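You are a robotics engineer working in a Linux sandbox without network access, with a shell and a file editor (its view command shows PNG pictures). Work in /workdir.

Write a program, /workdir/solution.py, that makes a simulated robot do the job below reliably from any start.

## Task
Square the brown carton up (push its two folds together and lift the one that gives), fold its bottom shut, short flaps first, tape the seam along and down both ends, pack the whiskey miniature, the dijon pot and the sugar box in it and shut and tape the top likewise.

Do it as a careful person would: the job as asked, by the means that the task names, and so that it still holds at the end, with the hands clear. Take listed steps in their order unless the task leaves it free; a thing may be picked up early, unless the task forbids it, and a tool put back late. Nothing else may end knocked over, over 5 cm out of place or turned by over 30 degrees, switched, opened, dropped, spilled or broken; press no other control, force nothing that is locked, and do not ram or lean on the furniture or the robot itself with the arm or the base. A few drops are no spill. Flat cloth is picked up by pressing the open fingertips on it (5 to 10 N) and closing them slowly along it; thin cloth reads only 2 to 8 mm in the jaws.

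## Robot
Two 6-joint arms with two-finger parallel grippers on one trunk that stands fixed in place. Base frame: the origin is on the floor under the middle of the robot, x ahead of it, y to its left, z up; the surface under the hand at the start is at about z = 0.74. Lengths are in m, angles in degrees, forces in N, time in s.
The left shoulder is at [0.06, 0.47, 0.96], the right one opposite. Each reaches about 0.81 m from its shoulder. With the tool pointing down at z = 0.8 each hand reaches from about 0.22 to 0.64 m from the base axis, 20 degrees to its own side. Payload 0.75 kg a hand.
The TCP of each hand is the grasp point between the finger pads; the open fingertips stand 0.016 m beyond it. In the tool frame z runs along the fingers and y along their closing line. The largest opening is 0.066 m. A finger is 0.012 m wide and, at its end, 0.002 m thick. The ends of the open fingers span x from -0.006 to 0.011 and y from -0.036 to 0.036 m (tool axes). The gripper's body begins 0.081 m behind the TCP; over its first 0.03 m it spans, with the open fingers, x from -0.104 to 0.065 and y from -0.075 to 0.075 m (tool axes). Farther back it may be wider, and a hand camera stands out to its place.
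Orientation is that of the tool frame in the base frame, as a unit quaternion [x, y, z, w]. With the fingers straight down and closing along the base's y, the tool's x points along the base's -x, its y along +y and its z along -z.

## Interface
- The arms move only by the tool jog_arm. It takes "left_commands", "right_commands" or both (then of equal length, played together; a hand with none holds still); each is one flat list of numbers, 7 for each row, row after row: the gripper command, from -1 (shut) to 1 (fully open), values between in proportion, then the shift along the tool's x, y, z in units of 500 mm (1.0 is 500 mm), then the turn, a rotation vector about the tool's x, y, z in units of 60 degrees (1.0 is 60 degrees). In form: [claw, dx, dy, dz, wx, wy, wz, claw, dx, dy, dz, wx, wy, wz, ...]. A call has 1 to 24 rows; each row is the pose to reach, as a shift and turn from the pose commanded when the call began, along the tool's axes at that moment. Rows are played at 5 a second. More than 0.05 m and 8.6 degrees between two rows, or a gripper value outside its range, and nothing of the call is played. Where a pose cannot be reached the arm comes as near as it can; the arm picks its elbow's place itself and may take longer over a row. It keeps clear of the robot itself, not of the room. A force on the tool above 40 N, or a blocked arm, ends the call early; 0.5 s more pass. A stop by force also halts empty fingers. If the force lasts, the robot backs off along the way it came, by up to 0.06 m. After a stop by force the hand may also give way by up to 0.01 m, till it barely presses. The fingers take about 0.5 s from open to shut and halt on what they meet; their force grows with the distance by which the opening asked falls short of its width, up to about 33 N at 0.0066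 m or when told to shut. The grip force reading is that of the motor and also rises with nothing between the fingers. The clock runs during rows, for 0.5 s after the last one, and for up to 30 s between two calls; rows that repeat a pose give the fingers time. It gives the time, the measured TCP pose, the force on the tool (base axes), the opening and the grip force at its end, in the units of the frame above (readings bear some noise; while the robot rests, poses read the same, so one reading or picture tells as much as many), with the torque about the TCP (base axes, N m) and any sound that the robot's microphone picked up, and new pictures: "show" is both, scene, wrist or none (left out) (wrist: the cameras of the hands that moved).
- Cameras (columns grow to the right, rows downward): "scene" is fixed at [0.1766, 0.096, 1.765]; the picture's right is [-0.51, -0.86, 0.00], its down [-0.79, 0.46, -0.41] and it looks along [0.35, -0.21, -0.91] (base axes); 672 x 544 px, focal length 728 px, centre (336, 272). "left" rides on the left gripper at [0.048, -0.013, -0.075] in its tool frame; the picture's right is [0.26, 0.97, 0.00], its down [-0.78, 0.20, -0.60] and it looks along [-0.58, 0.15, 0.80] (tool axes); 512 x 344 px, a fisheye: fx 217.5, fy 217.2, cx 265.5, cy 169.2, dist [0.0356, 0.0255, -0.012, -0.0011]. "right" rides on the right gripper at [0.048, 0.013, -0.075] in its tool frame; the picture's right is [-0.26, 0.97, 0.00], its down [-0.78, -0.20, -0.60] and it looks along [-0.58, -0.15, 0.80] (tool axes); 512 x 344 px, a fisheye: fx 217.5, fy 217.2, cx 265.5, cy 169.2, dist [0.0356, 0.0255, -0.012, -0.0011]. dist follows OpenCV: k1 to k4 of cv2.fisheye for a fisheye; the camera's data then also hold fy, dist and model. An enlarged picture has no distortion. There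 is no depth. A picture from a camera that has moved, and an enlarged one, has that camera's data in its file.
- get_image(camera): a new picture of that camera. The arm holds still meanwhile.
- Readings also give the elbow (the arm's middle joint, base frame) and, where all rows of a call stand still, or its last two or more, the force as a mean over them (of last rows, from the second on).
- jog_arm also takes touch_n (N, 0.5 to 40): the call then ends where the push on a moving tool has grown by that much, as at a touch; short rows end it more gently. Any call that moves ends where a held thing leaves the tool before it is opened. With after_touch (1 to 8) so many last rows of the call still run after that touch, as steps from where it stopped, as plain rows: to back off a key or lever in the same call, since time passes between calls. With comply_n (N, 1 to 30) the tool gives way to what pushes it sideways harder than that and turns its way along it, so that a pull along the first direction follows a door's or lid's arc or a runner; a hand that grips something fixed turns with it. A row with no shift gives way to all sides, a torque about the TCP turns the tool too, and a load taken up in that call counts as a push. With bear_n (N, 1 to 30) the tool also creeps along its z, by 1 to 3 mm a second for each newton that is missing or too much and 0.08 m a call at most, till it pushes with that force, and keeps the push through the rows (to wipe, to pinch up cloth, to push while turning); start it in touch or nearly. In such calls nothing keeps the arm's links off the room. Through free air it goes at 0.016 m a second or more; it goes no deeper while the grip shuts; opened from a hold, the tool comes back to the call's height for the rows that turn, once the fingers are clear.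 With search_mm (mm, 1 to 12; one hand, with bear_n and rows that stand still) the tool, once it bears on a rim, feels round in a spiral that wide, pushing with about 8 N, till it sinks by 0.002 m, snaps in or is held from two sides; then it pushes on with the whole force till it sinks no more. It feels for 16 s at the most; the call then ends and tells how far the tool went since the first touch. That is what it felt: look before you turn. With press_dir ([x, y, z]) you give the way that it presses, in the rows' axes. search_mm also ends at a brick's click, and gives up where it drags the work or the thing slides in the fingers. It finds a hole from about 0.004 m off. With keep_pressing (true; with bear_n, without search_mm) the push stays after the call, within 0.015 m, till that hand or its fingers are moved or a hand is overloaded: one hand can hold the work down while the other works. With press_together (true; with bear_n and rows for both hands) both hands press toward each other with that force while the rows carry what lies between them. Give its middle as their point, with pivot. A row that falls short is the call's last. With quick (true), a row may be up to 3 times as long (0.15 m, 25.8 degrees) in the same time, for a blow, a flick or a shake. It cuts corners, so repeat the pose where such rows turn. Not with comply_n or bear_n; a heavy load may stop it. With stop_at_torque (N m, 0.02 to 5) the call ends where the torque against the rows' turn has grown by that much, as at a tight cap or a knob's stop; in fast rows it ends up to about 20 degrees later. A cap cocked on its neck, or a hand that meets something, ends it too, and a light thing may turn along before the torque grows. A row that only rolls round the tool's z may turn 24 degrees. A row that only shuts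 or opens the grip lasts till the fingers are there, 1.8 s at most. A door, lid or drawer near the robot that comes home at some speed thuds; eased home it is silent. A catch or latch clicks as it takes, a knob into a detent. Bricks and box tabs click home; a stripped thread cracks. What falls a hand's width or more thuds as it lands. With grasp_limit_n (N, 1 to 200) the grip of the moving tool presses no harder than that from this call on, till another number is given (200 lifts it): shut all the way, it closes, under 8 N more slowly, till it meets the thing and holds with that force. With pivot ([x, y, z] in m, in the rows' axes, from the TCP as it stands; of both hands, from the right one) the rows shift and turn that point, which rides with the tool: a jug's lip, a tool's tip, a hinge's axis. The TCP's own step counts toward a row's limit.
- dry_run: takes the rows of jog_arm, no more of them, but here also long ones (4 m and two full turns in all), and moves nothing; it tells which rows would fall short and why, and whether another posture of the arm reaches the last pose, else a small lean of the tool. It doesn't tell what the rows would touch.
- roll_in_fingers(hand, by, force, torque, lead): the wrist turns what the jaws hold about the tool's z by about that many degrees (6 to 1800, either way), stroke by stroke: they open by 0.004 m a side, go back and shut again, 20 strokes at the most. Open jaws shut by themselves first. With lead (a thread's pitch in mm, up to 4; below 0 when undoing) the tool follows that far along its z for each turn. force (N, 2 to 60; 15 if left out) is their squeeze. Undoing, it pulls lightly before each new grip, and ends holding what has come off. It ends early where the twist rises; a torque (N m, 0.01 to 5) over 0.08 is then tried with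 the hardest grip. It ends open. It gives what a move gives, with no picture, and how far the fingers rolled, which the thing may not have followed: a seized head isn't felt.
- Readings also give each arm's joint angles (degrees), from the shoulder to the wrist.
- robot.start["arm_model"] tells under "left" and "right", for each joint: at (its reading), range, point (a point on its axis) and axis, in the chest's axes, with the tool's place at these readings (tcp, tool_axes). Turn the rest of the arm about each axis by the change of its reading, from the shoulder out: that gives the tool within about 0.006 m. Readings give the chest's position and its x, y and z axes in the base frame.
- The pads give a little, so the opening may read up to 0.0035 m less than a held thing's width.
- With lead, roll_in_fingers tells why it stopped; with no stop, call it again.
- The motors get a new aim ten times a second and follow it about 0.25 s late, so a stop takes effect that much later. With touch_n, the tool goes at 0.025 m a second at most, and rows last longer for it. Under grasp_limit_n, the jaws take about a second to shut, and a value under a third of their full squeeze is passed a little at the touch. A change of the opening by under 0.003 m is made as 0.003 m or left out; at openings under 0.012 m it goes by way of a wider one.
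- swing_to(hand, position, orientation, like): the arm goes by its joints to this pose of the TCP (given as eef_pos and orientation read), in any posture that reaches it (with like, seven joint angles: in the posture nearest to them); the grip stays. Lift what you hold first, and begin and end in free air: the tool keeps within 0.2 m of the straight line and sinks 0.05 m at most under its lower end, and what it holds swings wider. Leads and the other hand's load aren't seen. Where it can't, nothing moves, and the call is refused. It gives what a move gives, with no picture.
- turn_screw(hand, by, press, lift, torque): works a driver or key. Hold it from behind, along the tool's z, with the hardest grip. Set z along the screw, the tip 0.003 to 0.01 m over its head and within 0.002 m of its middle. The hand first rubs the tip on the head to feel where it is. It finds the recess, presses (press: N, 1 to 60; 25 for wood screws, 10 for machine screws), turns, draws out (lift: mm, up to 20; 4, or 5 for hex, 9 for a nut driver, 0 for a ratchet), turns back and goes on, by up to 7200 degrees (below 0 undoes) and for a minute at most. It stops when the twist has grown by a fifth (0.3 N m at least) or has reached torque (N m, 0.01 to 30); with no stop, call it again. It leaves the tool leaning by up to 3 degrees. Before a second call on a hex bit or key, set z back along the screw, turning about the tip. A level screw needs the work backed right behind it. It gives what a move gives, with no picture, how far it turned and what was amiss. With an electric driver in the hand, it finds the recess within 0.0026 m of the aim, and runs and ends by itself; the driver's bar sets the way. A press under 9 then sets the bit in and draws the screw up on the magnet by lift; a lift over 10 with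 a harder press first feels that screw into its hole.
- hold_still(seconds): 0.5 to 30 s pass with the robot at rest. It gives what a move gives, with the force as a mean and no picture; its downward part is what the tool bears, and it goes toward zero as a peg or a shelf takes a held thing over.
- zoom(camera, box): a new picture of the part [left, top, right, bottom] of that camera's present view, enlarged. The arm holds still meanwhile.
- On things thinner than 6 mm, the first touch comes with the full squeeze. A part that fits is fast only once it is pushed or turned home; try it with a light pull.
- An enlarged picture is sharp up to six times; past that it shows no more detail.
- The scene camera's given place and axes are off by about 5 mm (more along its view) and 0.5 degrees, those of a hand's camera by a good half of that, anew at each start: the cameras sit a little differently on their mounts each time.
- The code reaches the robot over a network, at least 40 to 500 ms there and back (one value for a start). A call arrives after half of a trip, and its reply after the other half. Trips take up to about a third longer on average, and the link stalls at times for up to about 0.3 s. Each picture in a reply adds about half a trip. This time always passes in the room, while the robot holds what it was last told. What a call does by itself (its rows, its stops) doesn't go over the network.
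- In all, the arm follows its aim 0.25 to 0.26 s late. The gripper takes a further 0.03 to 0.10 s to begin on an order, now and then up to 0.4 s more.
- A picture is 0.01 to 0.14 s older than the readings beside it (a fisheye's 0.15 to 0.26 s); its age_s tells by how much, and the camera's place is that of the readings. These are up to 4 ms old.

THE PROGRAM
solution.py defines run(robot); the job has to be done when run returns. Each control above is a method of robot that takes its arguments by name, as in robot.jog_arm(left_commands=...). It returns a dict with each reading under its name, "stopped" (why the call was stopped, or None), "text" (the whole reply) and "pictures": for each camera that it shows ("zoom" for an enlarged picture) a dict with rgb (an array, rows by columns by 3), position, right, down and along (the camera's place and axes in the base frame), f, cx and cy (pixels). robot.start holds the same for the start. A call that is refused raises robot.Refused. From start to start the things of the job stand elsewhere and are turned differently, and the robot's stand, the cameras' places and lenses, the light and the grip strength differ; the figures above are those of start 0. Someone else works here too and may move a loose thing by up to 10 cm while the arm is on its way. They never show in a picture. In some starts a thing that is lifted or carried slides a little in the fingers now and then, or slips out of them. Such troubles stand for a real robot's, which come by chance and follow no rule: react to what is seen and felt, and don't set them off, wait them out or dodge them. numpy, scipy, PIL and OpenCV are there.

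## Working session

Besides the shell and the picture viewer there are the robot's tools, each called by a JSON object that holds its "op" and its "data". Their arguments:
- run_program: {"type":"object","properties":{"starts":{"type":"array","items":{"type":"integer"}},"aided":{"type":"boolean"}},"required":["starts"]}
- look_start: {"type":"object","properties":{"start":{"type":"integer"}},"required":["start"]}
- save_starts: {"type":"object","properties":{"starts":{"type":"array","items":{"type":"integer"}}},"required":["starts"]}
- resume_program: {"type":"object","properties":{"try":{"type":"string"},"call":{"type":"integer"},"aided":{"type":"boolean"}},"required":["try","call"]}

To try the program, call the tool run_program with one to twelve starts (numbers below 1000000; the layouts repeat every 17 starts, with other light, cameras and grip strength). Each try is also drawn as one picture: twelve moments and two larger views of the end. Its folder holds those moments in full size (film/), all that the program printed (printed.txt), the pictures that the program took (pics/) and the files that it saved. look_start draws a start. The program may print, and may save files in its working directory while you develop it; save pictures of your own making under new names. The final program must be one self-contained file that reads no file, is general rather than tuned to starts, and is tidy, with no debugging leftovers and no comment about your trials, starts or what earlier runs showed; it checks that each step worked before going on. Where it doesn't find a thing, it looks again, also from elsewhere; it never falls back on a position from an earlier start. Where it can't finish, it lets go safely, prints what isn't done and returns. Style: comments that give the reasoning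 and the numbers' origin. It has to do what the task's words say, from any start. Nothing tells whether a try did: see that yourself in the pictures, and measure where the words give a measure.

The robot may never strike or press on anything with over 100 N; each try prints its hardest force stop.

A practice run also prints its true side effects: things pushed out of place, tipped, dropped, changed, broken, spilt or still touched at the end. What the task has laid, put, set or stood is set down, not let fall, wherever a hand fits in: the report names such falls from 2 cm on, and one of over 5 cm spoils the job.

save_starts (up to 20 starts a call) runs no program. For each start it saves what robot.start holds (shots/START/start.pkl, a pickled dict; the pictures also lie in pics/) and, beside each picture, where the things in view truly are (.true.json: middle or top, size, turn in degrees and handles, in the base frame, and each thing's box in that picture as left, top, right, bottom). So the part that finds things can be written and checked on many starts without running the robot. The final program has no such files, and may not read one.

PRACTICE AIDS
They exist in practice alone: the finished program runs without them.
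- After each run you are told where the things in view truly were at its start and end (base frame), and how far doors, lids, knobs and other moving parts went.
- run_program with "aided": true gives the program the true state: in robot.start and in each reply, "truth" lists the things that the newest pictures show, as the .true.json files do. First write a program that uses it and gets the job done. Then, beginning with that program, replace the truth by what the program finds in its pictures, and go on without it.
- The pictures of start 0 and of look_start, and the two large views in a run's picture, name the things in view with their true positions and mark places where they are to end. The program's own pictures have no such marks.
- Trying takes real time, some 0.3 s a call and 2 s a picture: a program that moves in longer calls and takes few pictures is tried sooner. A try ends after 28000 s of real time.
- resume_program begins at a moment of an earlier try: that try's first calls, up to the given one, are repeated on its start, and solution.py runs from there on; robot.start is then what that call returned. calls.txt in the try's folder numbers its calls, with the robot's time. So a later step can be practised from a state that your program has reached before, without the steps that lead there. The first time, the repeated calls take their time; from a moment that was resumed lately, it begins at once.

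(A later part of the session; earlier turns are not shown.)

```bash
cd /workdir && ls runs/141_start211 runs/141_start211/film && cat runs/141_start211/printed.txt && wc -l src/*.py
```

```text
runs/141_start211:
calls.txt
film
film.png
pics
printed.txt
solution.py

runs/141_start211/film:
00_0s.png
01_69s.png
02_177s.png
03_329s.png
04_510s.png
05_607s.png
06_858s.png
07_1076s.png
08_1174s.png
09_1304s.png
10_1447s.png
11_1581s.png
Picking it up again: the tape gun slipped out of the fingers.
Trouble with taping the top: the tape gun is not to be found.
Trouble with taping the top: the tape gun is not to be found.
Trouble with taping the top: the tape gun is not to be found.
Not done: taping the top; leaving the tape gun in its place; taking the hands clear.
   175 src/a_geometry.py
   304 src/b_rig.py
   116 src/c_fit.py
   154 src/d_things.py
   113 src/e_find.py
   167 src/f_sight.py
   178 src/g_bench.py
   216 src/h_goods.py
   278 src/i_erect.py
   245 src/j_flaps.py
   296 src/k_tape.py
    69 src/z_job.py
  2311 total
```

View /workdir/runs/141_start211/film.png

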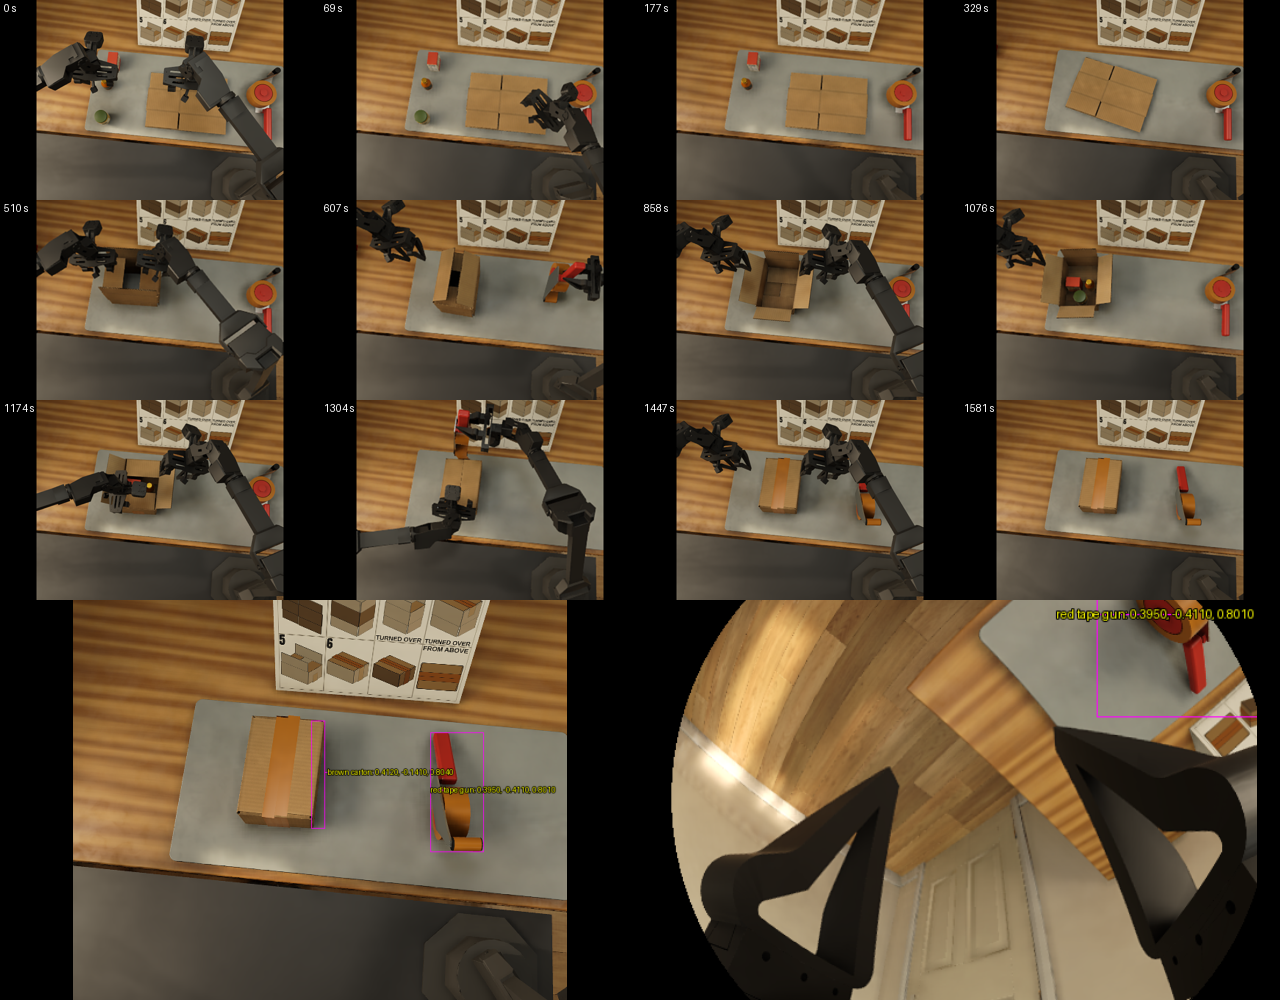

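```bash
cd /workdir && cat src/k_tape.py
```

```text
# ---------------------------------------------------------------------------
# The tape gun, in the right hand
# ---------------------------------------------------------------------------

class Gun:
    GRIP = pose([-0.2, 0.0345, -0.003], DOWN)  # the hand on the handle, next to the frame
    HANDLE_WIDTH = 0.021
    MIDDLE = np.array([-0.14, 0.04, 0.0])
    ROLLER = 0.012  # its radius with the tape on it
    UPRIGHT = np.column_stack([-Z, X, -Y])  # roller down, tape roll away from the robot

    def __init__(self, bench):
        self.bench, self.rig, self.sight, self.arm = bench, bench.rig, bench.sight, bench.right
        self.home = None       # where it lay at first
        self.hand = self.GRIP  # the hand's pose in the gun's frame

    def find(self):
        """Look down on the gun from close by: where it seems to be, where it lay, then all over the right side."""
        middle = self.MIDDLE
        found = find_gun(self.sight.picture('scene'))
        places = [put(found[0], middle)] if found and found[1] > 0.4 else []
        places += [] if self.home is None else [put(self.home, middle)]
        places += [put(self.bench.board, [x, y, 0.03]) for y in (-0.31, -0.45, -0.17) for x in (0, -0.12, 0.12)]
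        for place in places:
            for _ in range(3):
                self.rig.travel({self.arm: self.arm.viewing(place, 0.28 * Z - 0.05 * X)}, {self.arm: OPEN})
                T, quality = find_gun(self.sight.picture('right')) or (None, 0)
                if quality < 0.5:
                    break
                if norm((put(T, middle) - place)[:2]) < 0.05:
                    return T
                place = put(T, middle)
        raise Trouble('the tape gun is not to be found')

    def rising(self, lying):
        """The hand's way from the lying gun to the upright one.

        Lifted level, the gun would swivel in the fingers; so it is raised about its nose,
        which stays on the board till the gun hangs steeply, and swung round on it.
        """
        nose, turn = lying[:2, 3], heading(lying[:3, 0])
        spot = np.array([0.4, -0.44])  # ahead of the shoulder, where the wrist can point at the carton
        stages = [(nose, turn, up) for up in (0, 5, 10, 20)]
        stages += [(nose + t * (spot - nose), turn + t * (-90 - turn), min(40, 28 + 40 * t))
                   for t in np.linspace(0, 1, 10)]
        stages += [(spot, -90, up) for up in range(45, 91, 5)]
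        return [pose([*p, BOARD + GUN_HALF_WIDTH * cos(up) + self.ROLLER * sin(up) + max(0, up - 70) * 0.0015],
                     rot(Z, t) @ rot(Y, up)) @ self.GRIP for p, t, up in stages]

    def seize(self, T):
        """Grip the handle with the hand at T; False if it is not there."""
        arm, rig = self.arm, self.rig
        rig.travel({arm: shift(T, 0.05 * Z)}, {arm: 0.05}, Goods.LOW)
        if rig.feel(arm, T, 12, 0.004) < 0.004:
            rig.grip({arm: SHUT})
            if abs(arm.opening - self.HANDLE_WIDTH) < 0.004:
                arm.holding, self.hand = 'tape gun', self.GRIP
                return True
        self.release(OPEN)
        return False

    def release(self, jaws=0.05):
        self.arm.holding = None
        self.rig.grip({self.arm: jaws})
        self.rig.by({self.arm: 0.08 * Z})

    def slew(self, lying):
        """Drag a gun that has fallen the wrong way round back toward its usual heading, about its middle."""
        turn = heading(lying[:3, 0]) % 360
        by = np.clip((0 if turn < 145 else 290) - turn, -110, 110)
        start, end = put(lying, self.MIDDLE), np.array([self.bench.board[0, 3], -0.34, lying[2, 3]])
        # The hand takes it whichever way round leaves its wrist the room to turn.
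        grip = self.GRIP @ pose(R=rot(Z, 180 * (abs(wrap(turn + by / 2 - 15)) > 90)))
        if self.seize(lying @ grip):
            self.rig.go({self.arm: [shift(about(lying, start, Z, t * by), t * (end - start)) @ pose(R=rot(Y, up)) @ grip
                                    for t, up in zip([0, *np.linspace(0, 1, 12), 1], [5] * 13 + [1])]}, step=0.015)
            self.release()

    def take(self):
        for _ in range(6):
            T = self.find()
            way = self.rising(T)
            if not -100 < heading(T[:3, 0]) < 30:
                self.slew(T)
            elif self.seize(way[0]):
                self.home = T if self.home is None else self.home
                self.rig.go({self.arm: way}, step=0.015)
                return self.rig.by({self.arm: 0.08 * Z})
        raise Trouble('the hand does not get hold of the tape gun')

    def is_raised(self):
        return bool(self.arm.holding and (self.arm.goal @ inv(self.hand))[2, 0] < -0.6)

    def put_back(self):
        arm, rig = self.arm, self.rig
        way = [shift(T, 0.004 * Z) for T in self.rising(self.home)[::-1]]
        rig.go({arm: [shift(way[0], (arm.goal - way[0])[2, 3] * Z), shift(way[0], 0.01 * Z)]})
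        rig.go({arm: way}, step=0.015)
        self.release()

    def recover(self):
        """Bring the gun back to its place after it has slipped out of the fingers."""
        for _ in range(4):
            self.arm.holding = None
            self.rig.grip({self.arm: OPEN})
            self.rig.by({self.arm: -0.05 * self.arm.goal[:3, 2], self.bench.left: 0.05 * Z})
            self.bench.rest()
            try:
                self.take()
                return self.put_back()
            except Slipped:
                continue
        raise Trouble('the tape gun keeps slipping out of the fingers')

    def leave(self):
        """See that the gun lies as it lay at first; it may have slid in the fingers before it was put back."""
        for _ in range(3):
            distance, angle = apart(*(T @ pose(self.MIDDLE) for T in (self.find(), self.home)))
            dbg('gun off', round(distance * 1e3), round(angle))
            if distance < 0.035 and angle < 15:
                return
            self.take()
            self.put_back()
        raise Trouble('the tape gun does not come to lie in its place')

    def measure(self):
        """See how far the gun has swivelled sideways in the fingers.

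        The left hand, which holds the flaps down, looks right along the seam at the tape over the roller.
        """
        T, grip = self.arm.pose @ inv(self.hand), self.hand[:3, 3]
        profile = cross_section(self.sight.picture('left'), put(T, -0.025 * X), T[:3, 0], T[:3, 2])
        # Red over blue: the tape's logarithm is 0.7 or more above that of anything behind it.
        band = np.convolve(profile[:, 0] - profile[:, 2], [-1 / 12] * 6 + [1 / 24] * 24 + [-1 / 12] * 6, 'valid')
        aside = 0.002 * (band.argmax() - (len(band) - 1) / 2)
        dbg('gun', round(band.max(), 2), round(aside * 1e3))
        if band.max() > 0.35:
            self.hand = about(self.hand, grip, Y, np.degrees(aside / (-0.025 - grip[0])))

    def at(self, top, u, w, slant, pry=0):
        """The hand's pose that has the roller u along the seam and w over the top, the handle slanting ahead.

        The roller is pressed sideways by turning the hand on by pry, which forces the jaws apart.
        """
        T = top @ pose([u, 0, w], rot(Y, -slant) @ self.UPRIGHT) @ self.hand
        return about(T, T[:3, 3], top[:3, 1], pry)

    def move(self, top, *stages):
        """Through the air, by these (u, w, slant)."""
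        self.rig.reach({self.arm: [self.at(top, *stage) for stage in stages]}, step=0.01)

    def roll(self, top, *stages):
        """On the carton, by these (u, w, slant, pry)."""
        self.rig.go({self.arm: [self.at(top, *stage) for stage in stages]}, step=0.005, turn=2.5)

    def press(self, top, u, w, slant, torque):
        """Pry the roller against an end wall till the twist has grown by torque; returns the angle."""
        free = self.arm.torque
        for pry in np.sign(u) * np.arange(17, 36, 3):
            self.roll(top, (u, w, slant, pry))
            if abs((self.arm.torque - free) @ top[:3, 1]) > torque:
                break
        dbg('pry', pry, round((self.arm.torque - free) @ top[:3, 1], 2), self.arm.opening)
        return pry

    def settle(self, top):
        """With the roller bearing on the top, the hand's height tells how far the gun has slid down."""
        slid = (inv(top) @ self.arm.pose @ inv(self.hand))[2, 3] - self.ROLLER
        self.hand = shift(self.hand, -max(slid, 0) * X)
        return slid


def hold_seam(bench, top):
    """The open left hand presses both long flaps down at the near end, a fingertip on each."""
    def at(w):
        return top @ tip_at([-0.065, 0, w], rot(Y, -40) @ DOWN)

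    bench.rig.travel({bench.left: at(0.058)}, {bench.left: OPEN}, top[2, 3] + 0.07)
    # The flaps push back with about 15 N, and the tilted hand gives 20 mm to that.
    bench.rig.go({bench.left: at(-0.018)}, step=0.006)


def hold_aside(bench, top):
    """Once the tape holds the flaps, the left hand makes way and steadies the carton beside the seam.

    It leans away from the gun, on the narrow sides of its fingers: their backs could catch in the crease.
    """
    def at(w):
        return top @ tip_at([0.02, 0.052, w], rot(Z, -90) @ rot(Y, -54) @ DOWN)

    rig, left = bench.rig, bench.left
    rig.by({left: 0.04 * Z}, step=0.008)
    # On the way it is righted, since the straight way would lead through the stretched wrist.
    righted = top @ tip_at([-0.03, 0.14, 0.05], rot(Z, -45) @ rot(Y, -15) @ DOWN)
    rig.go({left: [shift(left.goal, 0.1 * Y + 0.02 * Z), righted, shift(at(0.05), 0.05 * Y), at(0.03)]})
    rig.go({left: at(-0.017)}, step=0.006)


def lay_strip(bench, gun, torque):
    """One strip: up the far end, along the seam and down the near end.

    The tape sticks where the roller presses with 4 N or more; on the end walls that takes a twist of about 1 N m.
    """
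    rig, top = bench.rig, bench.top
    end = LONG + CARD / 2 + gun.ROLLER  # where the roller touches an end wall
    bench.rest(bench.left)
    over = gun.at(top, end + 0.02, 0.04, 12)
    rig.reach({gun.arm: [shift(gun.arm.goal, max(0, (over - gun.arm.goal)[2, 3]) * Z), shift(over, -0.12 * Y), over]})
    hold_seam(bench, top)
    gun.measure()

    gun.move(top, (end + 0.02, 0.03, 10), (end + 0.02, -0.056, 10))
    pry = gun.press(top, end - 0.008, -0.054, 8, torque)
    gun.roll(top, (end - 0.008, -0.004, 8, pry), (end + 0.004, 0.0, 6))

    # The flaps' ends make a notch that would catch the roller. So it hops over, lands and rolls back to the edge.
    # At a slant of 3 degrees, the push along the handle and the tape's drag balance about the grip.
    gun.move(top, (end + 0.004, 0.04, 3), (0.07, 0.04, 3))
    gun.measure()
    gun.roll(top, (0.07, 0.03, 3), (0.07, 0.0, 3))
    if gun.settle(top) > -0.006:
        # Aiming 20 mm too low presses with about 10 N.
        gun.roll(top, (0.07, -0.008, 3), (0.088, -0.008, 3), (0.025, -0.008, 3))
        hold_aside(bench, top)
        gun.roll(top, (-0.085, -0.008, 3), (-0.1, -0.004, 3), (-end, 0.004, 3), (-end - 0.022, 0.008, 5))
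        # Close to the robot the forearm runs out of roll, unless the gun is turned a little about the edge.
        askew = (about(top, put(top, -end * X), Z, turn) for turn in range(0, 9, 2))
        top = next((T for T in askew if gun.arm.easy(gun.at(T, -end - 0.015, -0.021, 50), margin=3)), top)
        dbg('askew', round(heading(top[:3, 0]) - heading(bench.top[:3, 0])))
        # The blade is 22 mm behind the roller; it clears the edge only from a slant of 38 degrees on.
        gun.move(top, (-end - 0.022, 0.008, 40), (-end - 0.015, -0.021, 50))
        pry = gun.press(top, -end + 0.006, -0.021, 50, torque - 0.2)
        gun.roll(top, (-end + 0.006, -0.05, 50, pry))
        # Righting the gun brings the blade against the tape.
        gun.roll(top, (-end + 0.006, -0.04, 20, pry))
        gun.roll(top, (-end - 0.04, -0.02, 20), (-end - 0.04, 0.02, 15))
        gun.roll(top, (-end - 0.02, 0.06, 10))
    rig.go({gun.arm: shift(gun.at(top, -0.05, 0.06, 5), -0.2 * Y)})
    rig.by({bench.left: 0.05 * Z + 0.02 * Y})


def cross_section(pic, point, along, across):
    """The logarithms of the colours on a line across a band, every 2 mm up to 80 mm from the point."""
    grid = np.linspace(-0.008, 0.008, 9)[:, None, None] * along + np.linspace(-0.08, 0.08, 81)[:, None] * across
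    patch = cv2.remap(pic['rgb'], project(pic, point + grid).astype(np.float32), None, cv2.INTER_LINEAR)
    return np.median(np.log(patch + 8.0), 0)


def tape_shows(pic, point, along, across):
    """Does a band as wide as the tape (48 mm) stand out in colour from the card on both its sides?"""
    profile, contrast = cross_section(pic, point, along, across), 0.0
    for k in range(34, 47):
        band, one, other = (np.median(profile[k + a:k + b], 0) for a, b in ((-10, 11), (-20, -13), (14, 21)))
        way = unit(2 * band - one - other + 1e-9)
        contrast = max(contrast, min((band - one) @ way, (band - other) @ way))
    dbg('t',round(contrast,2))
    # Tape gives 0.18 or more even in the shade, bare card 0.06 at most.
    return contrast > 0.11


def is_taped(bench):
    """Look at the seam and the near end from the robot's side, then back at the far end from beyond it."""
    arm, top = bench.right, bench.top
    along, across = top[:3, 0], top[:3, 1]
    seam = [(put(top, u * X), along) for u in np.linspace(-0.086, 0.086, 8)]
    near, far = ([(put(top, [s * (LONG + CARD / 2), 0, w]), Z) for w in (-0.016, -0.038)] for s in (-1, 1))
    for view, spots in ((arm.viewing(put(top, -0.04 * X), [-0.15, -0.06, 0.17], 20), seam + near),
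                        (arm.viewing(put(top, [LONG, 0, -0.03]), [0.1, -0.12, 0.11], 222, 30), far)):
        bench.rig.travel({arm: view}, {arm: OPEN}, top[2, 3] + 0.07)
        pic = bench.sight.picture(arm.name)
        if not all([tape_shows(pic, point, way, across) for point, way in spots]):
            return False
    return True


def tape_seam(bench, gun):
    """Lay strips, each with a fresh grip and pressed a little harder, till the tape is seen all along."""
    for torque in (1.1, 1.25, 1.4, 1.4, 1.5):
        bring(bench)
        try:
            gun.take()
            lay_strip(bench, gun, torque)
            gun.put_back()
        except Slipped as why:
            print(f'Picking it up again: {why}.')
            gun.recover()
        bench.upper.update(left=90.0, right=90.0)
        bench.inspect()
        # A flap that the tape does not hold stands at about 45 degrees.
        if min(bench.upper['left'], bench.upper['right']) > 60:
            bench.upper.update(dict.fromkeys(SIDE_OF, 90.0))
            if is_taped(bench):
                return
    raise Trouble('the tape does not stick all along')
```

```bash
cd /workdir && grep -n -i -E "left the|slip|thud|stopp" runs/141_start211/calls.txt | tail -20; sed -n 860,905p runs/141_start211/calls.txt | cut -c1-220; ls runs/141_start211/pics | tail -70 | tr '\n' ' '
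```

```text
860 1408.1 s jog_arm
861 1408.8 s jog_arm
862 1409.6 s jog_arm
863 1410.4 s jog_arm
864 1410.5 s get_image
865 1411.6 s jog_arm
866 1414.6 s jog_arm
867 1415.4 s jog_arm
868 1415.4 s get_image
869 1416.6 s jog_arm
870 1418.2 s jog_arm
871 1419.0 s jog_arm
872 1420.0 s jog_arm
873 1420.7 s jog_arm
874 1420.8 s get_image
875 1422.0 s jog_arm
876 1424.8 s jog_arm
877 1425.5 s jog_arm
878 1425.6 s get_image
879 1427.3 s jog_arm
880 1429.3 s jog_arm
881 1430.1 s jog_arm
882 1433.1 s jog_arm
883 1433.9 s jog_arm
884 1434.7 s jog_arm
885 1435.4 s jog_arm
886 1440.6 s jog_arm
887 1441.4 s jog_arm
888 1442.3 s jog_arm
889 1442.3 s get_image
890 1442.5 s get_image
891 1442.5 s get_image
892 1446.8 s get_image
893 1448.2 s jog_arm
894 1452.7 s jog_arm
895 1453.5 s jog_arm
896 1453.6 s get_image
897 1454.8 s jog_arm
898 1455.5 s jog_arm
899 1456.3 s jog_arm
900 1456.4 s get_image
901 1457.6 s jog_arm
902 1459.1 s jog_arm
903 1459.9 s jog_arm
904 1460.0 s get_image
905 1461.2 s jog_arm
754_scene.json 754_scene.png 771_right.json 771_right.png 772_scene.json 772_scene.png 806_left.json 806_left.png 807_right.json 807_right.png 808_scene.json 808_scene.png 809_scene.json 809_scene.png 814_right.json 814_right.png 840_left.json 840_left.png 849_left.json 849_left.png 878_scene.json 878_scene.png 883_right.json 883_right.png 887_right.json 887_right.png 891_right.json 891_right.png 896_right.json 896_right.png 903_right.json 903_right.png 908_right.json 908_right.png 915_right.json 915_right.png 919_right.json 919_right.png 925_right.json 925_right.png 929_right.json 929_right.png 940_left.json 940_left.png 941_right.json 941_right.png 942_scene.json 942_scene.png 943_scene.json 943_scene.png 947_right.json 947_right.png 951_right.json 951_right.png 955_right.json 955_right.png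 962_right.json 962_right.png 968_right.json 968_right.png 972_right.json 972_right.png 979_right.json 979_right.png 984_right.json 984_right.png 988_right.json 988_right.png 993_right.json 993_right.png 
```

```bash
cd /workdir && cat src/a_geometry.py src/b_rig.py
```

```text
import re
from collections import namedtuple

import cv2
import numpy as np
from scipy.spatial.transform import Rotation

# ---------------------------------------------------------------------------
# Geometry. Poses are 4x4 matrices, lengths in m, angles in degrees.
# ---------------------------------------------------------------------------

X, Y, Z = np.eye(3)
FINGERTIP = 0.016  # the fingertips stand this far beyond the TCP


class Trouble(Exception):
    """A step could not be done; the message says which."""


class Slipped(Trouble):
    """What a hand held has left it."""


def sin(deg):
    return np.sin(np.radians(deg))


def cos(deg):
    return np.cos(np.radians(deg))


def norm(v):
    return float(np.linalg.norm(v))


def unit(v):
    return np.asarray(v, float) / np.linalg.norm(v)


def level(v):
    """The horizontal direction of a vector."""
    return unit([v[0], v[1], 0.0])


def heading(v):
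    return float(np.degrees(np.arctan2(v[1], v[0])))


def wrap(angle, period=360.0):
    return (angle + period / 2) % period - period / 2


def rot(axis, deg):
    x, y, z = unit(axis)
    K = np.array([[0, -z, y], [z, 0, -x], [-y, x, 0]])
    return np.eye(3) + sin(deg) * K + (1 - cos(deg)) * K @ K


def rotvec(R):
    return Rotation.from_matrix(R).as_rotvec(degrees=True)


def from_rotvec(v):
    return Rotation.from_rotvec(np.array(v, float), degrees=True).as_matrix()


def pose(p=(0, 0, 0), R=np.eye(3)):
    T = np.eye(4)
    T[:3, :3], T[:3, 3] = R, p
    return T


def inv(T):
    return pose(-T[:3, :3].T @ T[:3, 3], T[:3, :3].T)


def put(T, points):
    """Points given in the frame T, in the frame that T is given in."""
    return np.asarray(points, float) @ T[:3, :3].T + T[:3, 3]


def shift(T, d):
    return pose(T[:3, 3] + np.asarray(d, float), T[:3, :3])


def about(T, point, axis, deg):
    R = rot(axis, deg)
    return pose(point + R @ (T[:3, 3] - point), R @ T[:3, :3])


def twist(x, point):
    """The motion that turns about a point by the rotation vector x[3:] and shifts by x[:3]."""
    R = from_rotvec(x[3:6])
    return pose(point - R @ point + x[:3], R)


def blend(A, B, t):
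    turn = from_rotvec(t * rotvec(A[:3, :3].T @ B[:3, :3]))
    return pose(A[:3, 3] + t * (B[:3, 3] - A[:3, 3]), A[:3, :3] @ turn)


def apart(A, B):
    """Distance and angle between two poses."""
    return norm(A[:3, 3] - B[:3, 3]), norm(rotvec(A[:3, :3].T @ B[:3, :3]))


def aim(z, y):
    """Tool axes with the fingers along z and the closing line as near to y as can be."""
    z = unit(z)
    x = unit(np.cross(y, z))
    return np.column_stack([x, np.cross(z, x), z])


def tip_at(p, R):
    """The TCP pose that puts the middle of the fingertips at p."""
    return pose(np.asarray(p, float) - FINGERTIP * R[:, 2], R)


DOWN = aim(-Z, Y)


# ---------------------------------------------------------------------------
# Cameras
# ---------------------------------------------------------------------------

def project(pic, points):
    """Pixel (column, row) of points in a picture."""
    d = np.asarray(points, float) - pic['position']
    x, y, z = d @ pic['right'], d @ pic['down'], d @ pic['along']
    if pic.get('model') == 'fisheye':
        r = np.maximum(np.hypot(x, y), 1e-9)
        t = np.minimum(np.arctan2(r, z), 1.5)
        k = pic['dist']
        s = t * (1 + k[0] * t**2 + k[1] * t**4 + k[2] * t**6 + k[3] * t**8) / r
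    else:
        s = 1 / np.maximum(z, 1e-3)
    return np.stack([pic['cx'] + pic['f'] * x * s, pic['cy'] + pic.get('fy', pic['f']) * y * s], -1)


def rays(pic, pixels):
    """Unit directions in which pixels look."""
    pixels = np.asarray(pixels, float)
    x = (pixels[..., 0] - pic['cx']) / pic['f']
    y = (pixels[..., 1] - pic['cy']) / pic.get('fy', pic['f'])
    z = np.ones_like(x)
    if pic.get('model') == 'fisheye':
        r = t = np.maximum(np.hypot(x, y), 1e-9)
        k = pic['dist']
        for _ in range(8):
            t = r / (1 + k[0] * t**2 + k[1] * t**4 + k[2] * t**6 + k[3] * t**8)
        x, y, z = x * np.sin(t) / r, y * np.sin(t) / r, np.cos(t)
    d = x[..., None] * pic['right'] + y[..., None] * pic['down'] + z[..., None] * pic['along']
    return d / np.linalg.norm(d, axis=-1, keepdims=True)


def on_plane(pic, pixels, z):
    """Where pixels meet the level plane at height z."""
    d = rays(pic, pixels)
    return pic['position'] + d * ((z - pic['position'][2]) / np.minimum(d[..., 2], -1e-3))[..., None]


def camera_pose(pic):
    return pose(pic['position'], aim(pic['along'], pic['down']))


def moved(pic, T):
    """The picture with its camera carried along by the rigid motion T."""
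    axes = {k: T[:3, :3] @ pic[k] for k in ('right', 'down', 'along')}
    return {**pic, **axes, 'position': put(T, pic['position'])}


def in_view(pic, pixels, margin=2):
    rows, cols = pic['rgb'].shape[:2]
    u, v = pixels[..., 0], pixels[..., 1]
    return (u >= margin) & (u < cols - 1 - margin) & (v >= margin) & (v < rows - 1 - margin)


# ---------------------------------------------------------------------------
# The arms
# ---------------------------------------------------------------------------

OPEN = 0.066   # widest opening of the jaws
SHUT = 0.0
CAMERA = np.array([0.048, 0, -0.075])  # in the tool frame
CLEAR = 0.95   # a hand that stays above this height passes over the carton's flaps
DECK = (0.175, 0.833)  # x and z of the front edge of the deck that the arms stand on
# Corners of the hand in the tool frame: fingertips, rail, camera and the bracket opposite it.
HULL = np.array([[0, 0.036, 0.016], [0, -0.036, 0.016], [0, 0.075, -0.081], [0, -0.075, -0.081],
                 [0.065, 0, -0.07], [-0.104, 0.02, -0.081], [-0.104, -0.02, -0.081]])


class Arm:
    """One arm: its kinematics, how it trails its command, and what is known of its errors.

    All poses that go in and out are true ones: the offsets of the joints'
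    readings, which Sight estimates, are taken care of here.
    """

    JOINTS = [0, 1, 3, 4, 5, 6]  # the third of the seven readings is a dummy
    UPPER, FORE, HAND, KINK = 0.3058, 0.300, 0.200, 11.23  # links and the upper arm's bend, from arm_model
    EASY_REACH = 0.58  # shoulder to wrist; farther out the elbow is nearly straight and hard to steer

    def __init__(self, name, start):
        self.name = name
        self.out = Y if name == 'left' else -Y  # toward its own side
        model = start['arm_model'][name]
        self.shoulder = np.add(start['chest position'], model['point'][1])
        self.low, self.high = np.array(model['range'])[self.JOINTS].T
        self.offset = np.zeros(6)      # true joint angles minus their readings
        self.drag = np.zeros(6)        # -1 to 1: the way each joint last moved against its friction
        self.holding = None
        self.read(start)
        self.jaws = min(self.opening, OPEN)
        self.sync()

    def read(self, reply):
        position, orientation, angles, self.force, self.torque = (
            np.array(reply[f'{self.name}_{key}'])
            for key in ('eef_pos', 'orientation', 'joint angles', 'force', 'torque'))
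        self.opening = reply[f'{self.name}_opening']
        self.reading = pose(position, Rotation.from_quat(orientation).as_matrix())
        # The pose is read more finely than the angles, so take them from it where they agree.
        coarse, fine = angles[self.JOINTS], self.solve(self.reading)
        self.q = fine if fine is not None and np.abs(fine - coarse).max() < 3 else coarse

    @property
    def pose(self):
        return self.chain(self.q + self.offset)[0]

    def sync(self):
        """Take the present place as the goal, and infer the command that holds the arm there."""
        self.goal_q = self.q + self.offset
        self.goal = self.pose
        self.command = self.command_for(self.goal_q, self.drag)

    def chain(self, q):
        """The tool's pose, the joints' axes and a point on each axis."""
        s = -self.out[1]
        base = rot(Z, s * q[0])
        elbow = self.shoulder + self.UPPER * (base @ rot(Y, q[1] + self.KINK))[:, 2]
        fore = base @ rot(Y, q[1] + q[2])
        wrist = elbow + self.FORE * fore[:, 2]
        rolled = fore @ rot(Z, s * q[3])
        R = rolled @ rot(Y, q[4]) @ rot(Z, s * q[5])
        axes = np.array([s * Z, base[:, 1], base[:, 1], s * fore[:, 2], rolled[:, 1], s * R[:, 2]])
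        points = np.array([self.shoulder, self.shoulder, elbow, wrist, wrist, wrist])
        return pose(wrist + self.HAND * R[:, 2], R), axes, points

    def wrist(self, T):
        return T[:3, 3] - self.HAND * T[:3, 2] - self.shoulder

    def solve(self, T):
        """Joint angles for a pose, elbow up and wrist unflipped as at the start; None if there are none."""
        w = self.wrist(T)
        d, s = norm(w), -self.out[1]
        if not 0.1 < d < self.UPPER + self.FORE - 0.001:
            return None
        slope = np.degrees(np.arctan2(np.hypot(w[0], w[1]), w[2]))
        a, b = (np.degrees(np.arccos((one**2 + d * d - other**2) / (2 * one * d)))
                for one, other in ((self.UPPER, self.FORE), (self.FORE, self.UPPER)))
        M = (rot(Z, heading(w)) @ rot(Y, slope + b)).T @ T[:3, :3]
        q = np.array([s * heading(w), slope - a - self.KINK, a + b + self.KINK, s * heading(M[:, 2]),
                      np.degrees(np.arccos(np.clip(M[2, 2], -1, 1))), s * heading([-M[2, 0], M[2, 1]])])
        return q if (q > self.low).all() and (q < self.high).all() else None

    def easy(self, T, reach=EASY_REACH, bend=14, margin=6):
        """Is the pose well within reach, off the joints' ends, the straight wrist and the robot's deck?"""
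        q, hull = self.solve(T), put(T, HULL)
        return (q is not None and norm(self.wrist(T)) <= reach and q[4] > bend
                and (q > self.low + margin).all() and (q < self.high - margin).all()
                and not ((hull[:, 0] < DECK[0] + 0.02) & (hull[:, 2] < DECK[1] + 0.05)).any())

    def lean(self, T, axis, least=0):
        """The pose tilted about its fingertips, wrist toward the shoulder, as far as the reach needs."""
        tip = put(T, [0, 0, FINGERTIP])
        sign = -np.sign(np.cross(axis, -T[:3, 2]) @ self.wrist(T))
        for angle in range(least, 50):
            leaning = about(T, tip, axis, sign * angle)
            if norm(self.wrist(leaning)) <= self.EASY_REACH:
                break
        return leaning

    def above(self, T, height):
        """The pose raised till the whole hand clears a height, and drawn in if that is out of reach."""
        T = shift(T, Z * max(0.0, height - put(T, HULL)[:, 2].min()))
        w = self.wrist(T)
        room = np.sqrt(max((self.EASY_REACH + 0.01)**2 - w[2]**2, 0.01))
        return shift(T, -level(w) * max(0.0, np.hypot(w[0], w[1]) - room))

    def viewing(self, target, offset, spin=0, aside=15):
        """A pose to look at a target from that far off it, or from nearer the shoulder if need be.

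        The camera looks 36 degrees inward, at the fingertips; the free half of
        its picture is centred 15 degrees off the fingers' direction.
        """
        eye = np.add(target, offset)
        for _ in range(40):
            R = aim(target - eye, rot(Z, spin) @ Y) @ rot(Y, aside)
            T = pose(eye - R @ CAMERA, R)
            if self.easy(T):
                return T
            eye = eye + 0.01 * level(self.shoulder - eye) * np.sign(norm(self.wrist(T)) - 0.4)
        raise Trouble(f'the {self.name} hand cannot look at {np.round(target, 2)}')

    def command_for(self, q, drag):
        """The pose to command so that the arm comes to rest at the true angles q.

        Each joint stops short by its friction and sags under the links' weight;
        the figures are fitted to readings against commands over the workspace.
        """
        T, axes, points = self.chain(q)

        def torque(weight, point, carried_by):
            return (axes * np.cross(point - points, -weight * Z)).sum(1) * (np.arange(6) < carried_by)

        own = torque(8.8, points[2], 2) + torque(6.9, points[3], 3) + torque(7.8, points[3] + 0.09 * T[:3, 2], 5)
        sag = np.array([0, 0.18, -0.12, 0.03, 0, 0]) + np.array([0, 0.142, 0.125, 0.45, 0.45, 0]) * own
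        friction = np.array([0.19, 0.58, 0.3, 0.24, 0.24, 0.18]) + np.array([0, 0.068, 0.035, 0, 0, 0]) * np.abs(own)
        return self.chain(np.clip(q - self.offset - sag + friction * drag, self.low + 1, self.high - 1))[0]

    def row(self, goal, jaws, before):
        """One row of a move, after the row before."""
        q = self.solve(goal)
        if q is None or np.abs(q - before.goal_q).max() > 90:
            raise Trouble(f'the {self.name} hand cannot reach {goal[:3, 3].round(2)}')
        drag = np.clip(before.drag + (q - before.goal_q) / 0.12, -1, 1)
        return Row(goal, q, drag, self.command_for(q, drag), jaws)


Row = namedtuple('Row', 'goal goal_q drag command jaws')


class Rig:
    """Both arms, moved along paths of true poses."""

    def __init__(self, robot):
        self.robot = robot
        self.left, self.right = self.arms = Arm('left', robot.start), Arm('right', robot.start)

    def call(self, control, **arguments):
        reply = getattr(self.robot, control)(**arguments)
        if 'left_eef_pos' in reply:
            for arm in self.arms:
                arm.read(reply)
        return reply

    def rows(self, paths, jaws, step, turn, rest):
        """The paths cut into rows that jog_arm takes; the hands pass their waypoints together."""
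        paths = {arm: list(np.reshape(path, (-1, 4, 4))) for arm, path in paths.items()}
        for arm in jaws:
            paths.setdefault(arm, [arm.goal])
        count = max(map(len, paths.values()))
        widths, rows = {}, {}
        for arm, path in paths.items():
            paths[arm] = [arm.goal] + path + path[-1:] * (count - len(path))
            width = np.broadcast_to(jaws.get(arm, arm.jaws), count)
            widths[arm] = [arm.jaws if np.ndim(jaws.get(arm)) else width[0], *width]
            rows[arm] = [Row(arm.goal, arm.goal_q, arm.drag, arm.command, widths[arm][0])]
        for i in range(count):
            gaps = np.array([apart(path[i], path[i + 1]) for path in paths.values()])
            parts = max(1, int(np.ceil((gaps / [step, turn]).max())))
            for t in np.arange(1, parts + 1) / parts:
                new = {arm: arm.row(blend(path[i], path[i + 1], t), np.interp(t, [0, 1], widths[arm][i:i + 2]),
                                    rows[arm][-1]) for arm, path in paths.items()}
                # Reversing a joint's friction can make the command jump past a row's limit.
                jumps = np.array([apart(rows[arm][-1].command, new[arm].command) for arm in new])
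                pieces = max(1, int(np.ceil((jumps / [0.048, 8.3]).max())))
                for arm, row in new.items():
                    last = rows[arm][-1].command
                    rows[arm] += [row._replace(command=blend(last, row.command, (k + 1) / pieces))
                                  for k in range(pieces)]
        return {arm: made[1:] + made[-1:] * rest for arm, made in rows.items()}

    def go(self, paths, jaws=None, step=0.028, turn=5.5, rest=0, touch=None):
        """Move each arm through its poses; jaws gives an opening, or one for each pose.

        With touch (N) the move ends where the hand meets something, and True is
        returned. Any other stop raises Trouble.
        """
        rows = self.rows(paths, jaws or {}, step, turn, rest)
        total, done = len(next(iter(rows.values()))), 0
        size = int(np.ceil(total / np.ceil(total / 24)))
        while done < total:
            arguments = {'touch_n': touch} if touch else {}
            for arm in rows:
                moves = [(row.jaws, inv(arm.command) @ row.command) for row in rows[arm][done:done + size]]
                arguments[arm.name + '_commands'] = [
                    float(v) for width, D in moves
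                    for v in (np.clip(2 * width / OPEN - 1, -1, 1), *D[:3, 3] / 0.5, *rotvec(D[:3, :3]) / 60)]
            reply = self.call('jog_arm', **arguments)
            why = reply['stopped'] or ''
            at = re.search(r'row (\d+)', why)
            done = min(total, done + (int(at.group(1)) if at else size))
            for arm in rows:
                arm.goal, arm.goal_q, arm.drag, arm.command, arm.jaws = rows[arm][done - 1]
            short = re.search(r'\w+ hand out of reach.*', reply['text'])
            # A small shortfall is worked off by the next moves.
            lacks = np.array(re.findall(r'short by ([\d.]+) m and ([\d.]+) deg', reply['text']), float)
            if len(lacks) and (lacks < [0.008, 7]).all():
                short = None
            if why or short:
                touched = 'as was asked' in why
                for arm in rows:
                    # After a touch the command keeps its lead on the arm; after other stops it has none.
                    arm.drag = arm.drag * touched
                    arm.sync()
                if touched:
                    return True
                if short or 'left the tool' not in why:
                    raise Trouble(why or short.group(0))
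                # A flap that springs off a finger is reported like a lost hold.
                for arm in rows:
                    if arm.holding and arm.opening < 0.012:
                        raise Slipped(f'the {arm.holding} slipped out of the fingers')
                ahead = {arm: made[min(done, total - 1):] for arm, made in rows.items()}
                return self.go({arm: [row.goal for row in made] for arm, made in ahead.items()},
                               {arm: [row.jaws for row in made] for arm, made in ahead.items()},
                               step, turn, 0, touch)
        return False

    def by(self, shifts, **options):
        return self.go({arm: shift(arm.goal, d) for arm, d in shifts.items()}, **options)

    def grip(self, jaws):
        """Set the openings and give the fingers time."""
        self.go({}, jaws, rest=3)

    def reach(self, paths, **options):
        """Move through free air and work off what the arms still lack at the end."""
        self.go(paths, **options)
        goals = {arm: arm.goal for arm in paths}
        for _ in range(3):
            off = {arm: T for arm, T in goals.items() if apart(arm.pose, T)[0] > 0.0015}
            if not off:
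                return
            for arm in off:
                arm.sync()
            self.go(off)

    def travel(self, targets, jaws=None, height=CLEAR):
        """Up, across by the joints at a safe height, and down to the targets."""
        paths = {}
        for arm, T in targets.items():
            ends = [arm.solve(arm.above(P, height)) for P in (arm.goal, T)]
            if ends[0] is None or ends[1] is None:
                raise Trouble(f'the {arm.name} hand has no way to {T[:3, 3].round(2)}')
            paths[arm] = ends
        count = 1 + int(max(np.abs(b - a).max() for a, b in paths.values()) / 5)
        self.go({arm: arm.above(arm.goal, height) for arm in targets})
        self.go({arm: [arm.above(arm.chain(a + (b - a) * (k + 1) / count)[0], height) for k in range(count)]
                 for arm, (a, b) in paths.items()}, jaws, step=0.04, turn=7.5)
        self.reach(targets)

    def feel(self, arm, T, force, near):
        """Move toward T till the hand meets something; returns how far short of T it is then.

        The joints' friction reads as a force, most of all when a move begins. So the first 4 mm go
        unwatched, and a touch that is not near T counts only if a firmer try gets no farther.
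        """
        self.go({arm: blend(arm.goal, T, 0.004 / max(apart(arm.goal, T)[0], 0.004))})
        short = np.inf
        for firmer in (0, 8, 8, 8, 8, 8):
            if not self.go({arm: T}, step=0.004, touch=force + firmer):
                return 0.0
            before, short = short, apart(arm.pose, T)[0]
            if short < near or before - short < 0.003:
                break
        return short

    def bear(self, goals, most, jaws=None):
        """Push on toward the goals against what resists, aiming at most that far beyond them."""
        extra = {arm: np.zeros(3) for arm in goals}
        for _ in range(4):
            self.go({arm: shift(T, extra[arm]) for arm, T in goals.items()}, jaws, step=0.006, rest=1)
            lacking = {arm: T[:3, 3] - arm.pose[:3, 3] for arm, T in goals.items()}
            if max(map(norm, lacking.values())) < 0.003:
                return
            for arm, d in lacking.items():
                extra[arm] = (extra[arm] + d) * min(1.0, most / max(norm(extra[arm] + d), 1e-6))
```

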